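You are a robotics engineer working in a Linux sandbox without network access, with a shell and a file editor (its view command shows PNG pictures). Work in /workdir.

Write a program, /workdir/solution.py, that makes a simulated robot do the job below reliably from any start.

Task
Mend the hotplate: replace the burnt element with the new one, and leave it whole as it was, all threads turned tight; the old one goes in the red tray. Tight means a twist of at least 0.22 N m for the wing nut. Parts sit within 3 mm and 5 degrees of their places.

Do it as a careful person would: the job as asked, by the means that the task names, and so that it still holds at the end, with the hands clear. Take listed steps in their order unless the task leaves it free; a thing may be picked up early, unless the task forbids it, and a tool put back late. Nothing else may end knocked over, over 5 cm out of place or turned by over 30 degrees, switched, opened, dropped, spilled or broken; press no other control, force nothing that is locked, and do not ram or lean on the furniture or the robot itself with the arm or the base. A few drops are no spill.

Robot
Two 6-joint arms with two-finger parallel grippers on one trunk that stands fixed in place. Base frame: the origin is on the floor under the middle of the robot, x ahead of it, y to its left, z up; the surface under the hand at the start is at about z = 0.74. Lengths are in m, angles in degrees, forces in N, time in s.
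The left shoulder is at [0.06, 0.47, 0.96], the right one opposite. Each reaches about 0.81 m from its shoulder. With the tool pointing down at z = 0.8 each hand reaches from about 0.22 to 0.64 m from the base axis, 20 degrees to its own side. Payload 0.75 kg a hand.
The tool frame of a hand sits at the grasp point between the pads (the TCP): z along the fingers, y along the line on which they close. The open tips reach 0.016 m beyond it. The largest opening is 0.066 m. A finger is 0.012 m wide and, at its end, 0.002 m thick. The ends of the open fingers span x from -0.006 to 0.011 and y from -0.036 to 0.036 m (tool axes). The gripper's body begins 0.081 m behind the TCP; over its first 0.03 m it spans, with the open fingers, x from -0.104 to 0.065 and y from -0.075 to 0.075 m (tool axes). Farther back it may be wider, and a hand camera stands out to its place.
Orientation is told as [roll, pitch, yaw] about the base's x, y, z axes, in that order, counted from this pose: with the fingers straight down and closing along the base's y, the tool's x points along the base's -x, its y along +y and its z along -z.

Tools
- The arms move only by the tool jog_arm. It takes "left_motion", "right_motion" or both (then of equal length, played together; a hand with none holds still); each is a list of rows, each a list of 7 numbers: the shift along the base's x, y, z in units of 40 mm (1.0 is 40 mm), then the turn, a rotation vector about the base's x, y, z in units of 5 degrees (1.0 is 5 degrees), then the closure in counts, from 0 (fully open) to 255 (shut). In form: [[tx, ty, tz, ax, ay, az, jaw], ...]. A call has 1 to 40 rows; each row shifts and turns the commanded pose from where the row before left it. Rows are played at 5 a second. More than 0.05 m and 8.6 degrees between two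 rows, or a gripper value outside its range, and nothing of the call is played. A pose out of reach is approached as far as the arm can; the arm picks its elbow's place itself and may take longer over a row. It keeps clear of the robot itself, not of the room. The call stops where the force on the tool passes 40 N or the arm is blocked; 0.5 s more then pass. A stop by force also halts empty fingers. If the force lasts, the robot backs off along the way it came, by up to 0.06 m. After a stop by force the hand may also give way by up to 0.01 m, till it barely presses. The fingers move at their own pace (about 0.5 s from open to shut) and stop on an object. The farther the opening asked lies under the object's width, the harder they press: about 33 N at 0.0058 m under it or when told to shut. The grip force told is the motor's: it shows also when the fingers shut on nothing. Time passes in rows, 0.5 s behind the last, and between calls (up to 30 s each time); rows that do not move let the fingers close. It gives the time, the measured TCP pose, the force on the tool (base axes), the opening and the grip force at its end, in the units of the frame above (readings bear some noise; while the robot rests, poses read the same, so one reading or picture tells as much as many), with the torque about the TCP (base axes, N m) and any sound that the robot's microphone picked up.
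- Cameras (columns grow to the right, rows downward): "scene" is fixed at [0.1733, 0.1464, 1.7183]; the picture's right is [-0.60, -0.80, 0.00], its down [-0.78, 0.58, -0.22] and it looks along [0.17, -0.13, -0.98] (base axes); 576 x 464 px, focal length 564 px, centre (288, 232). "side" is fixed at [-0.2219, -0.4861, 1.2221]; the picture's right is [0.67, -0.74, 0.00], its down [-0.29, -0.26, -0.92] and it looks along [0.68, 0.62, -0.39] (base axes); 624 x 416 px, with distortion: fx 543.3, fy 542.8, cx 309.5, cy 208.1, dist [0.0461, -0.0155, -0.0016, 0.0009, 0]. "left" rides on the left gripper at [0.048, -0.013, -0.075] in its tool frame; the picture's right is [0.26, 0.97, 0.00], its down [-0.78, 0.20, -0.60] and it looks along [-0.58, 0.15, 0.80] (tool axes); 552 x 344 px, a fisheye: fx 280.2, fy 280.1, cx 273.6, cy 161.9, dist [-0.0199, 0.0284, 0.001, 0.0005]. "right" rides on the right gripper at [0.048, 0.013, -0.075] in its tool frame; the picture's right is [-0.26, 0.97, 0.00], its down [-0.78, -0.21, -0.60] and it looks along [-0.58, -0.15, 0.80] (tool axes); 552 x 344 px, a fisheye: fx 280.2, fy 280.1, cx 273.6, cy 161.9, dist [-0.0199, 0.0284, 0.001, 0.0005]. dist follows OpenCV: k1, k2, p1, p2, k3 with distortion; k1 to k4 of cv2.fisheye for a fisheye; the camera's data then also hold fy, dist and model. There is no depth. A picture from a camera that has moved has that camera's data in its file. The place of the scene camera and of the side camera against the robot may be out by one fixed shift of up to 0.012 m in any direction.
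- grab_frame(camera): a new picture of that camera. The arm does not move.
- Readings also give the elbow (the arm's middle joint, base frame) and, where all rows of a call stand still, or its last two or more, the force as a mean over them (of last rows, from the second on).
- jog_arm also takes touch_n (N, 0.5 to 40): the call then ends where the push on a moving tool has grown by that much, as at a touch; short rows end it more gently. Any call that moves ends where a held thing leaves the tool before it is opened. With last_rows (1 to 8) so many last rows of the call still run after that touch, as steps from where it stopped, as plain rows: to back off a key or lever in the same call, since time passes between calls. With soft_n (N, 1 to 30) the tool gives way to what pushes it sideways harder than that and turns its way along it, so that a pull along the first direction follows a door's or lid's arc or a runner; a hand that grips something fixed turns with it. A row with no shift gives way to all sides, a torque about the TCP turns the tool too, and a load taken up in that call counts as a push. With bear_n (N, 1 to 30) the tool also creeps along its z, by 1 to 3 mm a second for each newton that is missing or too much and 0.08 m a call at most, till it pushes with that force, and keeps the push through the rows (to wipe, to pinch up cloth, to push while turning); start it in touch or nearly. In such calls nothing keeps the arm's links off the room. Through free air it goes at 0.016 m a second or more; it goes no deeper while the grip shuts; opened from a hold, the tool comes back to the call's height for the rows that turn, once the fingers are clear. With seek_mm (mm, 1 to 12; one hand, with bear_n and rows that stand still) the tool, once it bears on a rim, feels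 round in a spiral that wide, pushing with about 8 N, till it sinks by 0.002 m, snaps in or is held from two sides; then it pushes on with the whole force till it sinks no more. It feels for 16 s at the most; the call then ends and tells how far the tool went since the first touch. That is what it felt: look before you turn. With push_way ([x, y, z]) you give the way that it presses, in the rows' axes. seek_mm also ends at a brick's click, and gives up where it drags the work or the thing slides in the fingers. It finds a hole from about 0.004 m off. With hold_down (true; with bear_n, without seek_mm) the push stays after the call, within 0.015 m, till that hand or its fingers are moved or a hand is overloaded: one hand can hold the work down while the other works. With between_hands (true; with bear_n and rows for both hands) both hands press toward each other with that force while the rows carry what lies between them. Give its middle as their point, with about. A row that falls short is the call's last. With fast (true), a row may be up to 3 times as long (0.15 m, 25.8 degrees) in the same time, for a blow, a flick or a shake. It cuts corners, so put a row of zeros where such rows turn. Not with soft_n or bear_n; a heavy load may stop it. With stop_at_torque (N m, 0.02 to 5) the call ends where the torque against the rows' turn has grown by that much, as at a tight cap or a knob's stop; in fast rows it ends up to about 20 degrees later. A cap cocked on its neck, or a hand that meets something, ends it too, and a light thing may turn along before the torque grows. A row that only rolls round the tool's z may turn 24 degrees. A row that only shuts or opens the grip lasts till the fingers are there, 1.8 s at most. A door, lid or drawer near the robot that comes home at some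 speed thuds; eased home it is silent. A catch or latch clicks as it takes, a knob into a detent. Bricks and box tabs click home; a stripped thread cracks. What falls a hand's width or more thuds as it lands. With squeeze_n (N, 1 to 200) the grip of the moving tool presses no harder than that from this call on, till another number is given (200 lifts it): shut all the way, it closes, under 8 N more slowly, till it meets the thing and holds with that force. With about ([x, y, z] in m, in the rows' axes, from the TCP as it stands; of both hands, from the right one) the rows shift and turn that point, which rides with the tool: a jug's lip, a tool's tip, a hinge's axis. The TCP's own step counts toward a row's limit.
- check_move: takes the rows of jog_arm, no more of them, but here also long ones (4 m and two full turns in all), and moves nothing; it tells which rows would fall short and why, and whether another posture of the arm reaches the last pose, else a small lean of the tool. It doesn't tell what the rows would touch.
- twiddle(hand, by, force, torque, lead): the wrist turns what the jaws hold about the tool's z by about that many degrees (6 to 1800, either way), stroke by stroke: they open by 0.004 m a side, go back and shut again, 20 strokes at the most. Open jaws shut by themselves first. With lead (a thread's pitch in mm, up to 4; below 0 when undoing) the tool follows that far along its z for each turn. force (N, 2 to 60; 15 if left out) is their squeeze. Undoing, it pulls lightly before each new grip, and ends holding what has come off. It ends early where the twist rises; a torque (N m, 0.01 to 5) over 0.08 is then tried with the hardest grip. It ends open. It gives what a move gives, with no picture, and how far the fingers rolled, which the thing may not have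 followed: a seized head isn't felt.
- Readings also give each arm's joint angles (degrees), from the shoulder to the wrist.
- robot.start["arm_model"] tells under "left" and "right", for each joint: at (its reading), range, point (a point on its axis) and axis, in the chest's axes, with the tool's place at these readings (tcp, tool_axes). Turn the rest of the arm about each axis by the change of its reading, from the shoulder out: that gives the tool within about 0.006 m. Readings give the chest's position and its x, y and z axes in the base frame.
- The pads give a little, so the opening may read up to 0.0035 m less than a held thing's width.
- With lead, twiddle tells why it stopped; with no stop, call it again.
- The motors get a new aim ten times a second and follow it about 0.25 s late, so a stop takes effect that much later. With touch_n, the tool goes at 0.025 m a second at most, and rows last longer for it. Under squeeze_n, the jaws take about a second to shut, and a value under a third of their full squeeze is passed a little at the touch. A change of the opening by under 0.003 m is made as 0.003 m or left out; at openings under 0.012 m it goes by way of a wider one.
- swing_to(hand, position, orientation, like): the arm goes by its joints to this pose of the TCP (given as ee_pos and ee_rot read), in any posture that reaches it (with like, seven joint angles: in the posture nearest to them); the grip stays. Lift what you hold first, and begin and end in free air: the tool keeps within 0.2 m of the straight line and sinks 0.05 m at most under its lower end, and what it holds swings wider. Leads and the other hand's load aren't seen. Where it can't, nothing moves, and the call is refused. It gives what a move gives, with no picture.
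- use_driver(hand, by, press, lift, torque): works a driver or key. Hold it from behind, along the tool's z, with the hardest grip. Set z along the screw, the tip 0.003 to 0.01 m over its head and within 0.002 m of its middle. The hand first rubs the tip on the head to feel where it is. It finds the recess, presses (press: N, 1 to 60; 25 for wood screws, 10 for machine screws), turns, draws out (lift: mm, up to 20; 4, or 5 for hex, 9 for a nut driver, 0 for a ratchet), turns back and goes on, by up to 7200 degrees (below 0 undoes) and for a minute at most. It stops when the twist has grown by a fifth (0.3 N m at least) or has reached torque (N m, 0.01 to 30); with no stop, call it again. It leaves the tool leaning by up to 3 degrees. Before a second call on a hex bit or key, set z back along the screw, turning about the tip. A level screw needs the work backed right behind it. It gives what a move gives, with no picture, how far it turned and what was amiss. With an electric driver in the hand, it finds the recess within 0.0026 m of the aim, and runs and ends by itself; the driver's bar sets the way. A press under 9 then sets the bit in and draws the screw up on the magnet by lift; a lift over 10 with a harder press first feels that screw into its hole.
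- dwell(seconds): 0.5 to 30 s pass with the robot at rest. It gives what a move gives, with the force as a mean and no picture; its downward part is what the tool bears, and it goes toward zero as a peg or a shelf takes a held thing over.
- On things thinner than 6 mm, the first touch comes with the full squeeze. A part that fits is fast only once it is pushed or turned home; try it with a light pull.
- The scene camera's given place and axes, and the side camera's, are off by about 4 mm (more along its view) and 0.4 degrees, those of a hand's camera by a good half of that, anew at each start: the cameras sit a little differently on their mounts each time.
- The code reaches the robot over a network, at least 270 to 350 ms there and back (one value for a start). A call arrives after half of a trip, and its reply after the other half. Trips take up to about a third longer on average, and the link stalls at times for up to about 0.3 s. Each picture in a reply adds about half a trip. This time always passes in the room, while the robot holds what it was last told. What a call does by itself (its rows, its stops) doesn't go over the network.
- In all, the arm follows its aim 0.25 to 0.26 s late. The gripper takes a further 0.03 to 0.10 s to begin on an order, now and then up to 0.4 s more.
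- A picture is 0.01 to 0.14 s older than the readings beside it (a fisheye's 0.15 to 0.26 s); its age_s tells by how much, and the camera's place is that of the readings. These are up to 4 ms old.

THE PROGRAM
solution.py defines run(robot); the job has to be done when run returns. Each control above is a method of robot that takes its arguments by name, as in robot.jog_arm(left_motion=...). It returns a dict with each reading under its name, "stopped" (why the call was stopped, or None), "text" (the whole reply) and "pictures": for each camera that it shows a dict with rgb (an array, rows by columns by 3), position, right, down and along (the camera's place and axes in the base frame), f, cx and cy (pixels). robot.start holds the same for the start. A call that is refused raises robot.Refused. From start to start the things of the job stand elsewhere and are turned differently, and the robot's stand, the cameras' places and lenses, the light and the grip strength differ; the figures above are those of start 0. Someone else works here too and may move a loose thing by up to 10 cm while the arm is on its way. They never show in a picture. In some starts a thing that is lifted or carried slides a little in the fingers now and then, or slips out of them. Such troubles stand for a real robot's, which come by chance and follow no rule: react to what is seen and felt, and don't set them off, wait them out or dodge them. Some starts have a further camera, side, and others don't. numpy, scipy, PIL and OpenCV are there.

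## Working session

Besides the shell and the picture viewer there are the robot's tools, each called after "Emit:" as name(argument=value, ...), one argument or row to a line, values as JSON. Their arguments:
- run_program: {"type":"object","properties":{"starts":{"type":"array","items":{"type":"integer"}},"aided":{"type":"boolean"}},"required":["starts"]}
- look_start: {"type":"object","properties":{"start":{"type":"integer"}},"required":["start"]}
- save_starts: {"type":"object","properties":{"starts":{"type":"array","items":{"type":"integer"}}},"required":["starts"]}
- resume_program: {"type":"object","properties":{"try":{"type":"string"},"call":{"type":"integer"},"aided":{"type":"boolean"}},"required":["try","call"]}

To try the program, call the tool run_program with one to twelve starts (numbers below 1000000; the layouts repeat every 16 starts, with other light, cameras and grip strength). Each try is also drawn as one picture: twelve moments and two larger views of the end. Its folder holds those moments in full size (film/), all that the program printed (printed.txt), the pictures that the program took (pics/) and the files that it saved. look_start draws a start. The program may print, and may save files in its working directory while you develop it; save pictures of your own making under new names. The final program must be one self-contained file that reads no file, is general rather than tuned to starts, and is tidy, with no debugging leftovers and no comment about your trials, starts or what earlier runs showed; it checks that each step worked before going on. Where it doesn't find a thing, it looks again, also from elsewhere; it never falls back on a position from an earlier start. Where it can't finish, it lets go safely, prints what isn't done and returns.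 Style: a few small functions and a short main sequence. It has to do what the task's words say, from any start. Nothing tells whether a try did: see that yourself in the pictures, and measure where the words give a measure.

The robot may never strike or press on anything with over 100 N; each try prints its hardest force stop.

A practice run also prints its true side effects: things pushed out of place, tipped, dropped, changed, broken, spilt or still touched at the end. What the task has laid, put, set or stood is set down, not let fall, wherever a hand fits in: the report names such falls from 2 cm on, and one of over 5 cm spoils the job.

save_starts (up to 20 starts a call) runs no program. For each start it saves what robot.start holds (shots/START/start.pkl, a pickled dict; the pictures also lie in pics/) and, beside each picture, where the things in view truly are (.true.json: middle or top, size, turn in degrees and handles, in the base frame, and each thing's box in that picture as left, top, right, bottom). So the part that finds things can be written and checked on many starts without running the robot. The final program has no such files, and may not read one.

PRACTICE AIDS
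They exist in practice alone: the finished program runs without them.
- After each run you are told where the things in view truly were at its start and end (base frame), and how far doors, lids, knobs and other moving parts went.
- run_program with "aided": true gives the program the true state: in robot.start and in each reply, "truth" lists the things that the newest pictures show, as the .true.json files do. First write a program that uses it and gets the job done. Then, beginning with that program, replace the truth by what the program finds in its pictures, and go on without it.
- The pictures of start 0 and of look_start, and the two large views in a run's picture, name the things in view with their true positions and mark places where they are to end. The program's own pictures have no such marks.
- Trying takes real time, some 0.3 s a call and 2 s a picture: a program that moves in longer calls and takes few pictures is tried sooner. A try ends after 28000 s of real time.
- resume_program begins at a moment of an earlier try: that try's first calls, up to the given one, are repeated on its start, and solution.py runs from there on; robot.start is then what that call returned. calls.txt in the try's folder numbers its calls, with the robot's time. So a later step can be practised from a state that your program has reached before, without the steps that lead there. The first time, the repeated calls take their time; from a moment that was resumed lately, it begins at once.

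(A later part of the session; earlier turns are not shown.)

```bash
cd /workdir && wc -l src/*.py dev/*.py && ls runs | tail -20
```

```text
    79 src/a_geom.py
    76 src/b_shape.py
   185 src/c_view.py
    46 src/c_wsearch.py
   127 src/d_parts.py
   307 src/e_hand.py
   191 src/f_bench.py
   226 src/g_move.py
    91 src/h_job.py
     7 dev/build.py
    50 dev/calib.py
    15 dev/crop.py
    21 dev/grid.py
    25 dev/joints.py
    29 dev/lib.py
    46 dev/log.py
    30 dev/models.py
    12 dev/mont.py
    25 dev/plans.py
    17 dev/summ.py
    56 dev/trace.py
    24 dev/x1.py
    54 dev/x2.py
    28 dev/x3.py
    74 dev/x4.py
    24 dev/x5.py
    22 dev/x6.py
    50 dev/x7.py
    27 dev/x8.py
    17 dev/x9.py
    15 dev/xh.py
  1996 total
004_start0
005_start0
006_start1
006_start2
007_start0
008_start0
009_start0
010_start0
011_start0
012_start0
013_start0
014_start0
015_start0
016_start0
017_start1
017_start11
017_start12
017_start5
017_start6
017_start9
```

```bash
cd /workdir && cat src/a_geom.py src/b_shape.py src/c_view.py
```

```text
"""Mends the hotplate: nuts and cover off, burnt element into the tray, new one in, cover and nuts on again."""
from collections import namedtuple

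import cv2
import numpy as np
from scipy.optimize import linprog
from scipy.spatial import ConvexHull
from scipy.spatial.transform import Rotation

MM = 0.001


# ---------------------------------------------------------------- poses (4 x 4 matrices; metres and degrees)

def pose(xyz=(0, 0, 0), turn=(0, 0, 0)):
    """The pose at xyz, turned by a rotation vector."""
    matrix = np.eye(4)
    matrix[:3, :3] = cv2.Rodrigues(np.radians(np.array(turn, float)))[0]
    matrix[:3, 3] = xyz
    return matrix


def at(x=0.0, y=0.0, z=0.0, yaw=0.0):
    return pose((x, y, z), (0, 0, yaw))


def inv(matrix):
    return np.linalg.inv(matrix)


def carry(matrix, points):
    return np.asarray(points) @ matrix[:3, :3].T + matrix[:3, 3]


def carry_each(matrices, points):
    return points @ matrices[:, :3, :3].transpose(0, 2, 1) + matrices[:, None, :3, 3]


def turn_of(matrix):
    return Rotation.from_matrix(matrix[:3, :3]).as_rotvec(degrees=True)


def yaw_of(matrix):
    return np.degrees(np.arctan2(matrix[..., 1, 0], matrix[..., 0, 0]))


def tilt_of(matrix):
    return np.degrees(np.arccos(np.clip(matrix[..., 2, 2], -1, 1)))


def wrap(angle, period=360):
    return (angle + period / 2) % period - period / 2


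def unit(vectors):
    return vectors / np.maximum(np.linalg.norm(vectors, axis=-1, keepdims=True), 1e-12)


def gap(goal, now):
    """Shift and turn, along the base's axes, from one pose to another."""
    return np.concatenate([goal[:3, 3] - now[:3, 3], turn_of(goal @ inv(now))])


def near(one, other, distance, angle):
    twist = gap(one, other)
    return np.linalg.norm(twist[:3]) < distance and np.linalg.norm(twist[3:]) < angle


def nudged(place, twist):
    result = pose(turn=twist[3:]) @ place
    result[:3, 3] = place[:3, 3] + twist[:3]
    return result


def raised(place, height):
    return at(z=height) @ place


DOWN = pose(turn=(0, 180, 0))


# ---------------------------------------------------------------- shapes: painted convex pieces, sized in mm

PAINT = dict(board=(115, 115, 112), steel=(122, 123, 121), teal=(68, 97, 108), label=(185, 170, 75),
             knob=(55, 44, 42), brass=(135, 105, 35), white=(195, 195, 182), scorched=(88, 70, 62),
             soot=(28, 25, 25), copper=(150, 85, 42), finger=(30, 30, 29), red=(150, 45, 40),
             hole=(75, 75, 72), wood=(150, 115, 72), mirror=(0, 0, 0))


class Shape:
    """Convex pieces, each given as (paint, corners), with sample points along their edges."""

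    def __init__(self, pieces, spacing=2.0):
        self.pieces = [np.asarray(corners, float) * MM for _, corners in pieces]
        self.paint = np.array([PAINT[paint] for paint, _ in pieces], float)
        planes, samples = [], []
        for number, corners in enumerate(self.pieces):
            hull = ConvexHull(corners)
            planes.append(hull.equations[np.unique(hull.equations.round(6), axis=0, return_index=True)[1]])
            for face, k in zip(*np.nonzero(hull.neighbors > np.arange(len(hull.neighbors))[:, None])):
                normals = hull.equations[[face, hull.neighbors[face, k]], :3]
                if normals[0] @ normals[1] < 0.9999:
                    a, b = hull.points[np.delete(hull.simplices[face], k)]
                    count = max(1, round(np.linalg.norm(b - a) / MM / spacing))
                    samples += [(*(a + (b - a) * (i + 0.5) / count), *unit(b - a), *normals.ravel(), number)
                                for i in range(count)]
        self.planes = np.vstack(planes).astype(np.float32)
        self.first = np.cumsum([0] + [len(p) for p in planes[:-1]])
        samples = np.array(samples)
        self.points, self.ways, self.piece = samples[:, :3], samples[:, 3:6], samples[:, 12].astype(int)
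        self.normals = samples[:, 6:12].reshape(-1, 2, 3)
        self.sketch = self.spread_out(80)

    def spread_out(self, count):
        """So many of the samples, as far apart as can be."""
        chosen, apart = [], np.linalg.norm(self.points - self.points.mean(axis=0), axis=1)
        for _ in range(count):
            chosen.append(self.points[apart.argmax()])
            apart = np.minimum(apart, np.linalg.norm(self.points - chosen[-1], axis=1))
        return np.array(chosen)

    def rim(self, eye):
        """Which samples lie on the outline of their piece, seen from eye."""
        facing = np.einsum('ijk,ik->ij', self.normals, eye - self.points) > 0
        return np.nonzero(facing[:, 0] != facing[:, 1])[0]

    def hit(self, eye, rays):
        """How far each ray goes till it meets a piece, and that piece's paint."""
        slope = rays.astype(np.float32) @ self.planes[:, :3].T
        slope[np.abs(slope) < 1e-9] = 1e-9
        reach = -(self.planes[:, :3] @ eye + self.planes[:, 3]).astype(np.float32) / slope
        enter = np.maximum.reduceat(np.where(slope < 0, reach, 0), self.first, axis=1)
        leave = np.minimum.reduceat(np.where(slope > 0, reach, np.inf), self.first, axis=1)
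        enter[enter >= leave] = np.inf
        return enter.min(axis=1), self.paint[enter.argmin(axis=1)]


def box(xs, ys, zs):
    return [(x, y, z) for x in xs for y in ys for z in zs]


def lathe(profile, x=0.0, y=0.0, sides=24):
    """Corners of a round piece from its (radius, height) profile."""
    angles = np.arange(sides) * 2 * np.pi / sides
    return [(x + r * np.cos(a), y + r * np.sin(a), z) for r, z in profile for a in angles]


def tube(path, radius):
    """Pieces of a round tube along a level path."""
    path = np.asarray(path, float)
    sideways = unit(np.cross((0, 0, 1), np.gradient(path, axis=0)))
    angles = np.arange(10) * np.pi / 5
    rings = [p + radius * (np.outer(np.cos(angles), s) + np.outer(np.sin(angles), (0, 0, 1)))
             for p, s in zip(path, sideways)]
    return [np.vstack(pair) for pair in zip(rings, rings[1:])]


# ---------------------------------------------------------------- pictures

class View:
    """One picture with its lens; points and rays are in the camera's own frame."""

    def __init__(self, picture):
        self.rgb = np.asarray(picture['rgb'], np.float32)
        self.told = np.eye(4)
        self.told[:3] = np.column_stack([picture[k] for k in ('right', 'down', 'along', 'position')])
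        self.told = pose(self.told[:3, 3], turn_of(self.told))
        self.focal = np.array([picture['f'], picture.get('fy', picture['f'])])
        self.centre = np.array([picture['cx'], picture['cy']])
        self.dist = np.array(picture.get('dist', np.zeros(5)), float)
        self.fisheye = picture.get('model') == 'fisheye'
        self.rgb *= self.balance()

    def balance(self):
        """Gains that give the grey surfaces the board's colour."""
        pixels = self.rgb[::4, ::4].reshape(-1, 3)
        pixels = pixels[(pixels.min(axis=1) > 55) & (pixels.max(axis=1) < 190)]
        grey = np.ones(3)
        for spread in (0.22, 0.12, 0.06):
            shares = pixels / grey
            near = pixels[np.abs(shares / shares.mean(axis=1, keepdims=True) - 1).max(axis=1) < spread]
            if len(near) < 100:
                break
            grey = np.median(near, axis=0)
        return (PAINT['board'] / grey if grey[0] > 1 else grey).astype(np.float32)

    def bend(self, angles):
        """Distance from the picture's centre, in focal lengths, of rays at these angles off the axis."""
        if self.fisheye:
            return angles * np.polyval([*self.dist[::-1], 1], angles ** 2)
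        flat = np.tan(np.minimum(angles, 1.0))
        return flat * np.polyval([*self.dist[[4, 1, 0]], 1], flat ** 2)

    def project(self, points):
        angles = np.arctan2(np.linalg.norm(points[..., :2], axis=-1), points[..., 2])
        return self.centre + self.focal * unit(points[..., :2]) * self.bend(angles)[..., None]

    def rays(self, pixels):
        flat = (pixels - self.centre) / self.focal
        table = np.linspace(0, 1.5 if self.fisheye else 1.0, 400)
        angles = np.interp(np.linalg.norm(flat, axis=-1), self.bend(table), table)[..., None]
        return np.concatenate([unit(flat) * np.sin(angles), np.cos(angles)], axis=-1)

    def inside(self, pixels, margin=3):
        within = ((pixels > margin) & (pixels < np.array(self.rgb.shape[1::-1]) - 1 - margin)).all(axis=-1)
        return within & (np.linalg.norm((pixels - self.centre) / self.focal, axis=-1) < 1.05)

    def sample(self, pixels):
        return cv2.remap(self.rgb, pixels.astype(np.float32), None, cv2.INTER_LINEAR,
                         borderMode=cv2.BORDER_REPLICATE)


def first_hit(scene, rays):
    """Distance and paint of what each ray meets in a scene, a list of (shape, pose in the camera's frame)."""
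    depth, paint = np.full(len(rays), np.inf), np.tile(np.array(PAINT['board'], float), (len(rays), 1))
    for shape, place in scene:
        reach, colour = shape.hit(inv(place)[:3, 3], rays @ place[:3, :3])
        nearer = reach < depth
        depth[nearer], paint[nearer] = reach[nearer], colour[nearer]
    return depth, paint


class Outline:
    """The visible outline of some shapes: points, the way out in the picture, and the change of colour there."""

    def __init__(self, view, shapes, others=(), most=700):
        points, ways, outs, paints = [], [], [], []
        for shape, place in shapes:
            rim = shape.rim(inv(place)[:3, 3])
            points.append(carry(place, shape.points[rim]))
            ways.append(shape.ways[rim] @ place[:3, :3].T)
            outs.append(shape.normals[rim].sum(axis=1) @ place[:3, :3].T)
            paints.append(shape.paint[shape.piece[rim]])
        points, ways, outs, paints = map(np.vstack, (points, ways, outs, paints))
        keep = np.nonzero(view.inside(view.project(points)))[0]
        keep = keep[np.linspace(0, len(keep) - 1, min(len(keep), 2 * most)).astype(int)]
        points, ways, outs, paints = points[keep], ways[keep], outs[keep], paints[keep]
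        pixels, far = view.project(points), np.linalg.norm(points, axis=1)
        across = unit(view.project(points + 1e-4 * ways) - pixels)[:, ::-1] * (1, -1)
        across *= np.sign(np.sum(across * (view.project(points + 1e-4 * outs) - pixels), axis=1))[:, None]
        scene = [*shapes, *others]
        near_in, paint_in = first_hit(scene, view.rays(pixels - 0.8 * across))
        near_out, paint_out = first_hit(scene, view.rays(pixels + 1.5 * across))
        same = (paint_out == paints).all(axis=1)
        seen = (paint_in == paints).all(axis=1) & (np.abs(near_in - far) < 0.008 + 0.02 * far)
        seen &= near_out > far + np.where(same, 0.008, -0.003 - 0.01 * far)
        seen &= ~same | (paints == PAINT['steel']).all(axis=1)
        seen &= paints.any(axis=1)
        paint_out[~paint_out.any(axis=1)] = PAINT['steel']
        self.points, self.across, step = points[seen], across[seen], (paints - paint_out)[seen]
        self.plain = np.abs(step).max(axis=1, initial=0) < 15
        step[self.plain] = 30
        tint = step - 0.75 * step.mean(axis=1, keepdims=True)
        self.tint = tint / np.sum(tint * step, axis=1, keepdims=True)

    def edges(self, view, pixels, reach):
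        """Offsets across the outline, and how strongly the expected change of colour shows at each."""
        offsets = np.arange(-reach - 1.5, reach + 1.6, 0.5)
        colours = view.sample(pixels[:, None] + offsets[:, None] * self.across[:, None])
        signal = np.einsum('ijk,ik->ij', colours, self.tint)
        drop = (signal[:, :-4] + signal[:, 1:-3] - signal[:, 3:-1] - signal[:, 4:]) / 2
        drop[self.plain] = np.abs(drop[self.plain])
        return offsets[2:-2], drop

    def match(self, view, pixels, reach):
        """Offset of the best edge within reach of each point, and a weight for it."""
        offsets, drop = self.edges(view, pixels, reach)
        peak = (drop[:, 1:-1] >= drop[:, :-2]) & (drop[:, 1:-1] > drop[:, 2:])
        merit = peak * np.tanh(2 * drop[:, 1:-1]) * np.exp(-(offsets[1:-1] / (reach + 1)) ** 2)
        best, rows = merit.argmax(axis=1) + 1, np.arange(len(drop))
        before, top, after = (drop[rows, best + k] for k in (-1, 0, 1))
        fine = np.clip(0.25 * (after - before) / np.maximum(2 * top - before - after, 1e-6), -0.25, 0.25)
        weight = np.clip((top - 0.08) / 0.2, 0, 1) * peak[rows, best - 1]
        return offsets[best] + fine, weight * np.where(self.plain, 0.4, 1)


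class Fit:
    """Moves shapes as one body till their outline lies on the picture's edges.

    Each column of spread is one way in which they may be off, in the frame pivot: three lengths, three angles.
    motion is the result in the camera's frame, share the part of the outline found, count its number of points.
    """

    def __init__(self, view, shapes, others, pivot, spread, reaches=(10, 6, 3, 2), begin=None):
        self.view, self.pivot = view, pivot
        self.spread = np.diag(spread) if np.ndim(spread) == 1 else spread
        self.amount = np.zeros(self.spread.shape[1]) if begin is None else begin
        self.sureness, self.share, self.count = np.eye(len(self.amount)), 0.0, 0
        for reach in reaches:
            outline = Outline(view, [(shape, self.motion @ place) for shape, place in shapes], others)
            self.share, self.count = 0.0, len(outline.points)
            if self.count < 8:
                break
            points = carry(inv(self.motion), outline.points)
            for _ in range(3):
                self.improve(outline, points, reach)

    @property
    def motion(self):
        return self.moved(self.spread @ self.amount)

    @property
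    def merit(self):
        return self.share * self.count / (self.count + 30)

    def moved(self, twist):
        return self.pivot @ pose(twist[:3], twist[3:]) @ inv(self.pivot)

    def improve(self, outline, points, reach):
        twist, nudges = self.spread @ self.amount, np.array([1e-6] * 3 + [1e-3] * 3)
        pixels = self.view.project(carry(self.moved(twist), points))
        miss, weight = outline.match(self.view, pixels, reach)
        shifts = [self.view.project(carry(self.moved(twist + nudge), points)) - pixels for nudge in np.diag(nudges)]
        slope = np.sum(np.array(shifts) * outline.across, axis=2).T / nudges @ self.spread
        step = np.zeros(len(self.amount))
        for scale in (0.6, 0.4, 0.25):
            trust = weight / (1 + ((miss - slope @ step) / (scale * reach)) ** 2) ** 2 / (0.5 + 0.25 * reach) ** 2
            self.sureness = slope.T @ (trust[:, None] * slope) + np.eye(len(step))
            step = np.linalg.solve(self.sureness, slope.T @ (trust * miss) - self.amount)
        self.amount = self.amount + step
        counted = np.where(outline.plain, 0.2, 1)
        self.share = np.sum(counted * (weight > 0.15) * (np.abs(miss - slope @ step) < 1.0)) / counted.sum()


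NARROW, WIDE = (8, 4, 2, 2), (28, 20, 12, 6, 3, 2)


def best_fit(fits, good=0.7):
    """The best of some fits; it goes no further than the first good one."""
    best = None
    for fit in fits:
        if not best or fit.merit > best.merit + 0.03:
            best = fit
        if best.share > good and best.count > 40:
            break
    return best


def seen_by(camera, things):
    return [(thing.shape, camera @ thing.place) for thing in things]
```

```bash
cd /workdir && cat src/c_wsearch.py src/d_parts.py
```

```text
def hues(colours):
    """Colours as two hues and a brightness, counted from the board's."""
    logs = np.log(np.asarray(colours, np.float32) + 12) - np.log(np.array(PAINT['board'], np.float32) + 12)
    return np.stack([logs[..., 0] - logs[..., 1], logs[..., 2] - logs[..., 1], 0.3 * logs.mean(axis=-1)], axis=-1)


def likeness(colours, paint):
    """How much colours look like a paint rather than the board, from 0 to 1."""
    seen, wanted = hues(colours), hues(paint)
    along = seen @ wanted / (wanted @ wanted)
    aside = np.linalg.norm((seen - along[..., None] * wanted) * (1, 1, 0.4), axis=-1)
    return np.clip(2 * along - 0.3, 0, 1) * np.exp(-(aside / (0.06 + 0.25 * np.linalg.norm(wanted))) ** 2)


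def stencils(shape, place, cell):
    """For each telling paint of a shape: its height, and a top view that is positive on it and negative around it."""
    count = int(np.abs(carry(place, shape.points)[:, :2]).max() * 1.2 / cell) + 6
    grid = np.stack(np.meshgrid(*[np.arange(-count, count + 1) * cell] * 2, [-20.0], indexing='ij'), -1)[:, :, 0]
    depth, paints = first_hit([(shape, at(z=-20 - place[2, 3]) @ place)], unit(grid.reshape(-1, 3)))
    heights = (20 + place[2, 3] - depth * 20 / np.linalg.norm(grid, axis=-1).ravel()).reshape(grid.shape[:2])
    for paint in np.unique(paints[paints.any(axis=1)], axis=0):
        mask = np.float32((paints == paint).all(axis=1).reshape(heights.shape))
        if np.linalg.norm(hues(paint)) > 0.1 and mask.sum() > 12:
            around = cv2.dilate(mask, np.ones((7, 7))) - cv2.dilate(mask, np.ones((3, 3)))
            weight = mask.sum() ** 0.3
            yield paint, np.median(heights[mask > 0]), weight * (mask / mask.sum() - 0.8 * around / around.sum())


def search(view, camera, shape, lying, period, count=4, cell=2.5 * MM):
    """Likely places of a shape in a picture, best first; lying is its pose when it lies at the base frame's axis."""
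    ground = np.stack(np.meshgrid(np.arange(0.08, 0.72, cell), np.arange(-0.6, 0.75, cell), [0.0], indexing='ij'),
                      axis=-1)[:, :, 0]
    yaws = np.arange(0, period, 8)
    scores = np.zeros((len(yaws), *ground.shape[:2]), np.float32)
    for paint, height, stencil in stencils(shape, lying, cell):
        pixels = view.project(carry(camera, ground + (0, 0, height)))
        layer = np.float32(likeness(view.sample(pixels), paint) * view.inside(pixels))
        for score, yaw in zip(scores, yaws):
            turn = cv2.getRotationMatrix2D((len(stencil) // 2,) * 2, yaw, 1)
            score += cv2.filter2D(layer, -1, cv2.warpAffine(stencil, turn, stencil.shape))
    for _ in range(count):
        k, i, j = np.unravel_index(scores.argmax(), scores.shape)
        yield at(*ground[i, j], yaws[k]) @ lying
        scores[np.abs(wrap(yaws - yaws[k], period)) < 30, max(i - 8, 0):i + 9, max(j - 8, 0):j + 9] = -1


# ---------------------------------------------------------------- the parts
# The hotplate's frame stands on the board under the cover's middle, with the socket toward -x.
# Cover, elements and board are drawn where they belong in that frame; nuts and tray have theirs at their feet.

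TABLE_TOP, BOARD_TOP = 0.740, 0.752
STUD_Y = (68 * MM, -68 * MM)
COVER_TOP, THREAD_TOP, PITCH = 43 * MM, 50.7 * MM, 1.25 * MM
TRAY_ON_BOARD = at(-20 * MM, -367 * MM)


def element_shape(plug_paint, tube_paint):
    arc = np.radians(np.linspace(-159.5, 159.5, 25))
    leg = [(-92, 9.1), (-54, 9.1), (-51, 10)]
    path = [(x, -y) for x, y in leg] + [(46.4 * np.cos(a), 46.4 * np.sin(a)) for a in arc] + leg[::-1]
    return Shape([(plug_paint, box((-113.2, -91.8), (-18.7, 18.7), (30, 52.3)))]
                 + [('mirror', lathe([(2, 18), (2, 30)], -102.5, y, sides=6)) for y in (-9, 9)]
                 + [(tube_paint, piece) for piece in tube([(x, y, 34) for x, y in path], 3.85)], 1.5)


def tray_shape():
    def posts(radius, z):
        return [(np.sign(np.cos(corner)) * 100 + radius * np.cos(corner + a),
                 np.sign(np.sin(corner)) * 57.5 + radius * np.sin(corner + a), z)
                for corner in np.radians([45, 135, 225, 315]) for a in np.radians([-45, 0, 45])]

    wall = np.stack([posts(4, 0), posts(10, 27), posts(10, 30), posts(7, 30), posts(2, 4)], axis=1)
    return Shape([('red', posts(4, 0) + posts(4, 4))]
                 + [('red', np.vstack(pair)) for pair in zip(wall, np.roll(wall, 1, axis=0))])


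BASE = Shape([('teal', box((-128, 88), (-77.3, 77.3), (0, 8)) + box((-113.3, 73.3), (-92, 92), (0, 8))),
              ('label', box((-116.3, -96), (29, 81.2), (8, 8.3))),
              ('white', box((-115, -90), (-21.6, 21.6), (8, 30))),
              ('mirror', lathe([(80, 8), (80, 38)], sides=48))]
             + [('steel', lathe([(4, 38), (4, 59), (2.5, 62)], y=y / MM, sides=16)) for y in STUD_Y])
COVER = Shape([('steel', lathe([(79.8, 38), (79.8, 42.6)], sides=72)),
               ('mirror', lathe([(6.5, 43), (6.5, 54)], sides=12)),
               ('knob', lathe([(13.9, 54), (13.9, 69.2), (10.8, 72.5)]))]
              + [('hole', lathe([(4.8, 42.6), (4.8, 42.7)], y=y / MM, sides=32)) for y in STUD_Y])
WING = [(7, 0.5), (18.4, 10.3), (18.8, 20.7), (12.3, 21), (7, 12.3)]
NUT = Shape([('brass', lathe([(7.9, 0), (7.9, 9.8)]))]
            + [('brass', [(x, side * y, z) for y, z in WING for x in (-1.6, 1.6)]) for side in (-1, 1)], 1.0)
NEW, BURNT, TRAY = element_shape('white', 'copper'), element_shape('scorched', 'soot'), tray_shape()
BOARD = Shape([('board', box((-215, 135), (-440, 440), (-12, 0))), ('wood', box((-58, -50), (-242, -198), (0, 16)))]
              + [('wood', box((-25, 85), (y - 4, y + 4), (0, 16))) for y in (-190, -250)])
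LEAFLET_ROOM = Shape([('mirror', box((140 + 14 * k, 400), (-440, 440), (0, 40 * (k + 1)))) for k in range(7)], 50)
FINGER = Shape([('finger', box((-1.5, 8.4), (0, 1.75), (16,)) + box((-21.9, 20.2), (5.5, 26), (-42,)))])
KNUCKLE = Shape([('mirror', box((-26, 25), (3, 31), (-70, -37)))])
GRIPPER_BODY = Shape([('mirror', box((-35, 35), (-75, 75), (-170, -81))),
                      ('mirror', box((-115, -35), (-28, 28), (-140, -88))),
                      ('mirror', box((35, 66), (-30, 30), (-100, -62)))], 10)

Grip = namedtuple('Grip', 'tool width bother')
PAD = at(z=-9 * MM)  # the tool frame, seen from the middle of the pads
LEANS = (0, 4, -4, 8, -8, 13, -13, 19, -19, 26, -26, 34, -34)


def grips(x, z, width, yaws):
    """Ways to hold a thing with the pads at (x, 0, z) of its frame; yaws tells how much bother each yaw is."""
    return [Grip(at(x * MM, 0, z * MM, yaw) @ pose(turn=(0, lean, 0)) @ DOWN @ PAD, width * MM,
                 bother + (lean / 10) ** 2) for yaw, bother in yaws.items() for lean in LEANS]


ELEMENT_GRIPS = grips(-102.5, 41, 37.4, {0: 0, 180: 3}) + grips(-102.5, 47, 21.4, {90: 4, -90: 4})
COVER_GRIPS = grips(0, 60, 27.4, {0: 0, 180: 0, 30: 2, -30: 2, 150: 2, -150: 2})
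NUT_GRIPS = grips(0, 13, 37.0, {0: 0, 180: 0})


class Thing:
    """Something on the bench. It rides with what it is on, a hand or another thing.

    period is the turn after which it looks the same; depth is how far it rises from its seat till it is free,
    and effort the most force that this or the way back may take.
    """

    def __init__(self, name, shape, period=360, ways=(), depth=0.0, effort=8):
        self.name, self.shape, self.period, self.grips = name, shape, period, ways
        self.depth, self.effort = depth, effort
        self.on = self.local = self.seat = None
        self.lying = raised(Relief([]).rested(shape, at()), BOARD_TOP - TABLE_TOP)

    @property
    def place(self):
        """Its pose in the base frame, or None while that is unknown."""
        if self.on:
            return None if self.on.place is None else self.on.place @ self.local
        return self.local

    def set(self, place, on):
        self.on, self.local = on, inv(on.place) @ place if on else place


class Relief:
    """A grid on the table: top is the height of some things, widened by a margin; room the bare board all round."""
    CELL, CORNER, SIZE = 2 * MM, np.array([0.0, -0.9]), (450, 900)

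    def __init__(self, things, margin=0.0):
        self.top = np.full(self.SIZE, TABLE_TOP, np.float32)
        pieces = [carry(thing.place, corners) for thing in things for corners in thing.shape.pieces]
        for corners in sorted(pieces, key=lambda corners: corners[:, 2].max()):
            cv2.fillConvexPoly(self.top, cv2.convexHull(self.cells(corners)[:, ::-1].copy()), corners[:, 2].max())
        disc = cv2.getStructuringElement(cv2.MORPH_ELLIPSE, (2 * round(margin / self.CELL) + 1,) * 2)
        self.room = self.CELL * cv2.distanceTransform(np.uint8(np.abs(self.top - BOARD_TOP) < MM), cv2.DIST_L2, 3)
        self.top = cv2.dilate(self.top, disc)

    def cells(self, points):
        cells = np.rint((points[..., :2] - self.CORNER) / self.CELL)
        return np.clip(cells, 0, np.array(self.SIZE) - 1).astype(np.int32)

    def read(self, layer, points):
        cells = self.cells(points)
        return layer[cells[..., 0], cells[..., 1]]

    def dip(self, points):
        """How deep the deepest of these points lies in the things."""
        return (self.read(self.top, points) - points[..., 2]).max(axis=-1)

    def rested(self, shape, place):
        """Where a shape comes to rest if it is lowered from above this place."""
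        points = carry(place, np.vstack([shape.points[::5], *shape.pieces]))
        middle = carry(place, shape.sketch.mean(axis=0))
        levers = np.column_stack([np.ones(len(points)), points[:, 1] - middle[1], middle[0] - points[:, 0]])
        rise, *tilt = linprog([1, 0, 0], -levers, points[:, 2] - self.read(self.top, points),
                              bounds=[(None, None), (-0.35, 0.35), (-0.35, 0.35)]).x
        return pose(middle + (0, 0, rise), np.degrees([*tilt, 0])) @ pose(-middle) @ place
```

```bash
cd /workdir && cat src/e_hand.py
```

```text
# ---------------------------------------------------------------- one arm

JOINTS = [0, 1, 3, 4, 5, 6]
STIFFNESS = np.radians([160, 250, 500, 90, 110, 10])  # N m for each degree that a joint lags
ROW = np.array([0.04] * 3 + [5] * 3)
FULL_WIDTH = 0.066
REACH = 0.588  # of the wrist from the shoulder, short of a straight elbow
BODY_FRONT = 0.145  # ahead of the shoulders; no nearer does the robot let a tool come down to the bench


class Trouble(Exception):
    """A step did not work out."""


class Arm:
    """The geometry of one arm."""

    def __init__(self, start, side):
        model = start['arm_model'][side]
        chest = pose(start['chest position'])
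        chest[:3, :3] = np.transpose(start['chest axes'])
        self.zero, self.limits = np.array(model['at'])[JOINTS], np.array(model['range'])[JOINTS]
        self.axes = unit(np.array(model['axis'])[JOINTS] @ chest[:3, :3].T)
        self.points = carry(chest, np.array(model['point'])[JOINTS])
        self.rest = told_pose(start, side)
        self.shoulder, self.wrist_in_tool = self.points[1], np.append(carry(inv(self.rest), self.points[4]), 1)
        self.roll_sign = np.sign(self.axes[5] @ self.rest[:3, 2])

    def chain(self, joints):
        """Tool pose at these joint angles, and how it shifts and turns for each degree of each joint."""
        link, axes, points = np.eye(4), [], []
        for axis, point, angle in zip(self.axes, self.points, joints - self.zero):
            axes.append(link[:3, :3] @ axis)
            points.append(carry(link, point))
            link = link @ pose(point, axis * angle) @ pose(-point)
        tool = link @ self.rest
        return tool, np.vstack([np.radians(np.cross(axes, tool[:3, 3] - points)).T, np.transpose(axes)])

    def wrist(self, tool):
        """Where the wrist is, seen from the shoulder."""
        return (tool @ self.wrist_in_tool)[..., :3] - self.shoulder

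    def bearing(self, tool):
        wrist = self.wrist(tool)
        return np.degrees(np.arctan2(wrist[..., 1], wrist[..., 0]))

    def solve(self, tool):
        """Joint angles for a tool pose, with the elbow up and the wrist not flipped."""
        waist = self.zero[0] + wrap(self.bearing(tool) - self.bearing(self.rest)) * self.axes[0, 2]
        joints = np.array([waist, 25, 85, 0, 70, 0])
        joints[5] = turn_of(inv(self.chain(joints)[0]) @ tool)[2] * self.roll_sign
        for _ in range(20):
            now, slope = self.chain(joints)
            miss = gap(tool, now)
            if np.abs(miss / ROW).max() < 2e-4:
                joints[5] = wrap(joints[5])
                return joints
            step = np.linalg.lstsq(slope, miss, rcond=None)[0]
            joints += step * min(1, 35 / np.abs(step).max())
        raise Trouble('a pose is out of reach')

    def slope(self, tool):
        return self.chain(self.solve(tool))[1]

    def lag(self, tool, way):
        """How far each joint comes to rest behind its command when it moves this way (-1, 0 or 1)."""
        reach = np.linalg.norm((tool[:3, 3] - self.shoulder)[:2])
        return np.array([0, -3.1 * reach, -0.2, 0, 0, 0]) + way * np.array([0.08, 2.1 * reach, 0.3, 0.12, 0.2, 0.15])

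    def line(self, start, goal, pace):
        """Poses along a straight line; the wrist rolls the way that its range allows."""
        spin = (self.solve(goal)[5] - self.solve(start)[5]) * self.roll_sign
        spin += wrap(turn_of(inv(start) @ goal)[2] - spin)
        twist = gap(goal @ at(yaw=-spin), start)
        count = np.ceil(max(np.linalg.norm(twist[:3]) / pace, (np.linalg.norm(twist[3:]) + abs(spin)) / 8.4, 1))
        return [nudged(start, twist * t) @ at(yaw=spin * t) for t in np.arange(1, count + 1) / count]

    def facing(self, point, offset):
        """A tool pose, offset from a point, that is turned away from the shoulder and leans only as reach needs."""
        bearing = np.degrees(np.arctan2(*(point - self.shoulder)[1::-1]))
        for lean in range(45):
            tool = at(*point, bearing) @ pose(turn=(0, -lean, 0)) @ DOWN @ offset
            if np.linalg.norm(self.wrist(tool)) < REACH - 3 * MM:
                return tool
        raise Trouble('a place is out of reach')

    def at_height(self, tool, height):
        """A tool pose raised to a height, and drawn in as far as reach needs."""
        tool = raised(tool, max(0, height - tool[2, 3]))
        wrist = self.wrist(tool)
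        excess = max(0, np.linalg.norm(wrist[:2]) - np.sqrt(REACH ** 2 - wrist[2] ** 2))
        return at(*-excess * unit(wrist[:2])) @ tool

    def strain(self, tools):
        """How awkward each of some tool poses on the bench is for the arm; infinite where it can't work."""
        stretch = np.linalg.norm(self.wrist(tools) + (0, 0, 0.025), axis=-1)
        roll, tilt = wrap(yaw_of(tools @ DOWN) - self.bearing(tools)), tilt_of(tools @ DOWN)
        room = tools[:, 0, 3] - self.shoulder[0] - BODY_FRONT - 0.052 * np.abs(tools[:, 0, 1])
        strain = (np.maximum(stretch - 0.555, 0) / 0.02) ** 2 + (roll / 110) ** 2 + (tilt / 14) ** 2
        strain += (np.maximum(0.03 - room, 0) / 0.01) ** 2
        works = (stretch < REACH) & (stretch > 0.26) & (np.abs(roll) < 150) & (tilt < 45) & (room > 0)
        return np.where(works, strain, np.inf)


def told_pose(reply, side):
    turn = Rotation.from_euler('xyz', reply[f'{side}_ee_rot'], degrees=True).as_rotvec(degrees=True)
    return pose(reply[f'{side}_ee_pos'], turn) @ DOWN


def finger_poses(width):
    return [np.diag([1, side, 1, 1]) @ at(y=width / 2) for side in (1, -1)]


def gripper_points(width):
    """Points on the gripper, in the tool frame."""
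    finger = np.vstack([FINGER.sketch[:24], KNUCKLE.sketch[:12]])
    return np.vstack([GRIPPER_BODY.sketch] + [carry(side, finger) for side in finger_poses(width)])


class Hand:
    """An arm with its gripper and camera. Poses given to it are true ones; it corrects its own readings."""

    def __init__(self, robot, side):
        self.robot, self.side, self.reply, self.arm = robot, side, robot.start, Arm(robot.start, side)
        self.place = self.reading = self.command = self.arm.rest
        self.offsets = np.zeros(9)
        self.doubt = np.diag([1.5, 1, 1, 4, 1.5, 1.5, 0.008, 0.008, 0.008]) ** 2
        self.bias, self.jaw = np.zeros(6), 0
        self.mount = self.told_mount = inv(View(robot.start['pictures'][side]).told) @ self.reading
        self.home = at(0.27, 0.96 * self.arm.shoulder[1], BOARD_TOP + 0.19) @ DOWN
        self.load = self.hold = None
        self.drags = [0.1]  # the twists read while the wrist rolled freely
        self.in_step = self.calibrated = self.located = False

    def __getitem__(self, name):
        return np.array(self.reply[f'{self.side}_{name}'], float)

    def call(self, tool, **arguments):
        try:
            self.reply = getattr(self.robot, tool)(**arguments)
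        except self.robot.Refused as refusal:
            self.in_step = False
            raise Trouble(f'{tool} was refused: {refusal}') from refusal
        self.take_reading(told_pose(self.reply, self.side))

    def error_slope(self, tool):
        """How the true pose differs from the reading: by an offset in each joint, and by a shift."""
        return np.hstack([self.arm.slope(tool), np.eye(6)[:, :3]])

    def take_reading(self, reading):
        self.reading, self.place = reading, nudged(reading, self.error_slope(reading) @ self.offsets)

    def reading_for(self, goal):
        """What the pose will read when the tool is truly at goal."""
        reading = goal
        for _ in range(2):
            reading = nudged(goal, -self.error_slope(reading) @ self.offsets)
        return reading

    def aim(self, reading, way):
        """The command under which the arm, coming this way, gets to a reading."""
        return nudged(reading, self.arm.slope(reading) @ (self.arm.lag(reading, way) + self.bias))

    def get_in_step(self):
        """Gives the arm a known command again, after a stop; it needs free air."""
        if not self.in_step:
            self.bias = np.zeros(6)
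            command = self.aim(self.reading, 0)
            position = command[:3, 3].round(4)
            angles = Rotation.from_matrix((command @ DOWN)[:3, :3]).as_euler('xyz', degrees=True)
            self.call('swing_to', hand=self.side, position=position.tolist(), orientation=angles.tolist(),
                      like=self['joint angles'].tolist())
            self.command, self.in_step = pose(position, turn_of(command)), True

    def play(self, steps, rest=2, **options):
        """Plays rows, each a commanded pose or an opening of the fingers; returns why it was stopped, if it was."""
        rows, commands = [], [self.command]
        for step in [*steps, *[None] * rest]:
            if np.ndim(step) == 0 and step is not None:
                self.jaw = round(255 * (1 - min(step, FULL_WIDTH) / FULL_WIDTH))
            commands.append(pose(step[:3, 3].round(4), turn_of(step)) if np.ndim(step) else commands[-1])
            rows.append([*(gap(commands[-1], commands[-2]) / ROW).round(6).tolist(), self.jaw])
        for first in range(0, len(rows), 40):
            self.call('jog_arm', **{f'{self.side}_motion': rows[first:first + 40]}, **options)
            self.command = commands[min(first + 40, len(rows))]
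            stopped = self.reply['stopped'] or 'out of reach' in self.reply['text'] and 'it fell short'
            if stopped:
                self.command, self.in_step = self.reading, False
            if self.load and self['grip_width'] < self.hold.width - 6 * MM:
                lost = self.load
                self.let_go(None)
                raise Trouble(f'the {lost.name} slipped out of the fingers')
            if stopped:
                return stopped
        return None

    def let_go(self, onto):
        self.load.set(self.load.place, onto)
        self.load = None

    def go(self, *goals, pace=0.03):
        """Moves along straight lines through true poses."""
        readings = [self.reading] + [self.reading_for(goal) for goal in goals]
        ways = np.clip(np.diff([self.arm.solve(reading) for reading in readings], axis=0) / 0.3, -1, 1)
        commands = [self.command] + [self.aim(*pair) for pair in zip(readings[1:], ways)]
        stopped = self.play([row for ends in zip(commands, commands[1:]) for row in self.arm.line(*ends, pace)])
        if stopped:
            raise Trouble(f'the {self.side} hand was held up: {stopped}')

    def turns_for(self, miss, wrist):
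        """The turns of the joints that make up for a miss; without the wrist, for its shift alone."""
        slope = self.arm.slope(self.reading)
        if wrist:
            return np.linalg.solve(slope, miss)
        return np.append(np.linalg.solve(slope[:3, :3], miss[:3]), np.zeros(3))

    def turn_joints(self, turns, way, push=0.0):
        """Turns the joints a little, and adds what it takes to push upward with so many newtons."""
        slope = self.arm.slope(self.reading)
        command = self.aim(nudged(self.reading, slope @ turns), way)
        command = nudged(command, slope @ (np.degrees(slope[2] * push) / STIFFNESS))
        return self.play(self.arm.line(self.command, command, 8 * MM))

    def settle(self, goal, within=0.5 * MM, tries=10):
        """Brings the tool to a nearby goal. The wrist sticks and slips, so the last bit is left to the big joints."""
        for attempt in range(tries):
            miss = gap(goal, self.place)
            aligned = np.linalg.norm(miss[3:]) < (1200 if attempt < 3 else 2000) * within
            if aligned and np.linalg.norm(miss[:3] * (1, 1, 0.4)) < within:
                return
            turns, before = self.turns_for(miss, not aligned), self.arm.solve(self.reading)
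            if aligned and abs(miss[2]) < within and abs(turns[1]) < 0.15:
                turns[:3] = np.insert(np.linalg.solve(self.arm.slope(self.reading)[:2, [0, 2]], miss[:2]), 1, 0)
            way = np.sign(turns) * (np.abs(turns) > 0.025)
            if self.turn_joints(turns, way):
                break
            short = turns - wrap(self.arm.solve(self.reading) - before)
            self.bias = np.clip(self.bias + 0.7 * np.abs(way) * np.clip(short, -0.4, 0.4), -1, 1)
        if not near(goal, self.place, 3 * MM, 3):
            self.in_step = False
            raise Trouble(f'the {self.side} hand does not get to its place')

    def force(self, goal, limit, wrist=True, step=3 * MM):
        """Pushes or pulls the tool straight up or down to goal, ever harder up to limit; returns what is left."""
        effort, left = 0.0, (goal - self.place)[2, 3]
        sign = np.sign(left)
        while left * sign > 0.5 * MM and effort < 1.5 * limit + 6 and -sign * self['contact_force'][2] < limit + 4:
            turns = self.turns_for(gap(raised(goal, sign * step - left), self.place), wrist)
            stopped = self.turn_joints(turns, np.clip(turns / 0.1, -1, 1), sign * effort)
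            gone, left = sign * (left - (goal - self.place)[2, 3]), (goal - self.place)[2, 3]
            effort = max(0.0, effort + 5 * (1 - gone / (0.6 * step)))
            if stopped:
                break
        return left * sign

    def ease(self):
        """Stops pressing, and stays where it is."""
        self.play(self.arm.line(self.command, self.aim(self.reading, 0), 8 * MM))

    def rolls(self, angle, pace=22, rise=0.0):
        """Rows that roll the wrist alone, counterclockwise from above for a positive angle."""
        count = max(1, np.ceil(abs(angle) / pace))
        return [raised(self.command, rise * t) @ at(yaw=-angle * t) for t in np.arange(1, count + 1) / count]

    def grip(self, width):
        self.play([width], rest=4)
        return float(self['grip_width'])

    def fingers(self, shapes=(FINGER, KNUCKLE)):
        """The fingers, in the camera's frame."""
        return [(shape, self.mount @ side) for shape in shapes for side in finger_poses(float(self['grip_width']))]

    @property
    def camera(self):
        """From the base frame to the camera's."""
        return self.mount @ inv(self.place)

    def picture(self):
        view = View(self.robot.grab_frame(camera=self.side)['pictures'][self.side])
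        self.take_reading(view.told @ self.told_mount)
        return view

    def calibrate(self, view):
        """Finds how the camera sits on its mount from the fingers in its picture."""
        found = Fit(view, self.fingers([FINGER]), self.fingers([KNUCKLE]), self.told_mount,
                    [2 * MM, 2 * MM, 3 * MM, 0.2, 0.2, 0.2], (20, 12, 6, 3, 2, 2))
        if found.share > 0.85:
            self.mount, self.calibrated = found.motion @ self.mount, True

    def locate(self, view, landmarks, others, shifts=((0, 0),)):
        """Corrects the readings by things whose places are known; shifts say how far off these may seem to be."""
        camera, pivot = self.camera, pose(self.place[:3, 3])
        root = np.linalg.cholesky(self.doubt + np.diag([0.1] * 3 + [0.2] * 3 + [0.3 * MM] * 3) ** 2)
        spread = -self.error_slope(self.reading) @ root
        lever = landmarks[0].place[:3, 3] - pivot[:3, 3]
        seeming = (spread[:3] + np.radians(np.cross(spread[3:].T, lever)).T)[:2]
        found = best_fit(Fit(view, seen_by(camera, landmarks), self.fingers() + seen_by(camera, others),
                             camera @ pivot, spread, reaches, np.linalg.pinv(seeming) @ shift)
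                         for shift in shifts for reaches in (NARROW, WIDE))
        if found.share > 0.55 and found.count > 60:
            self.offsets = self.offsets + root @ found.amount
            self.doubt = root @ inv(np.eye(9) * 0.9 + found.sureness * 0.1) @ root.T
            self.take_reading(self.reading)
            self.arm.shoulder, self.located = self.arm.points[1] + self.offsets[6:], True
        return found
```

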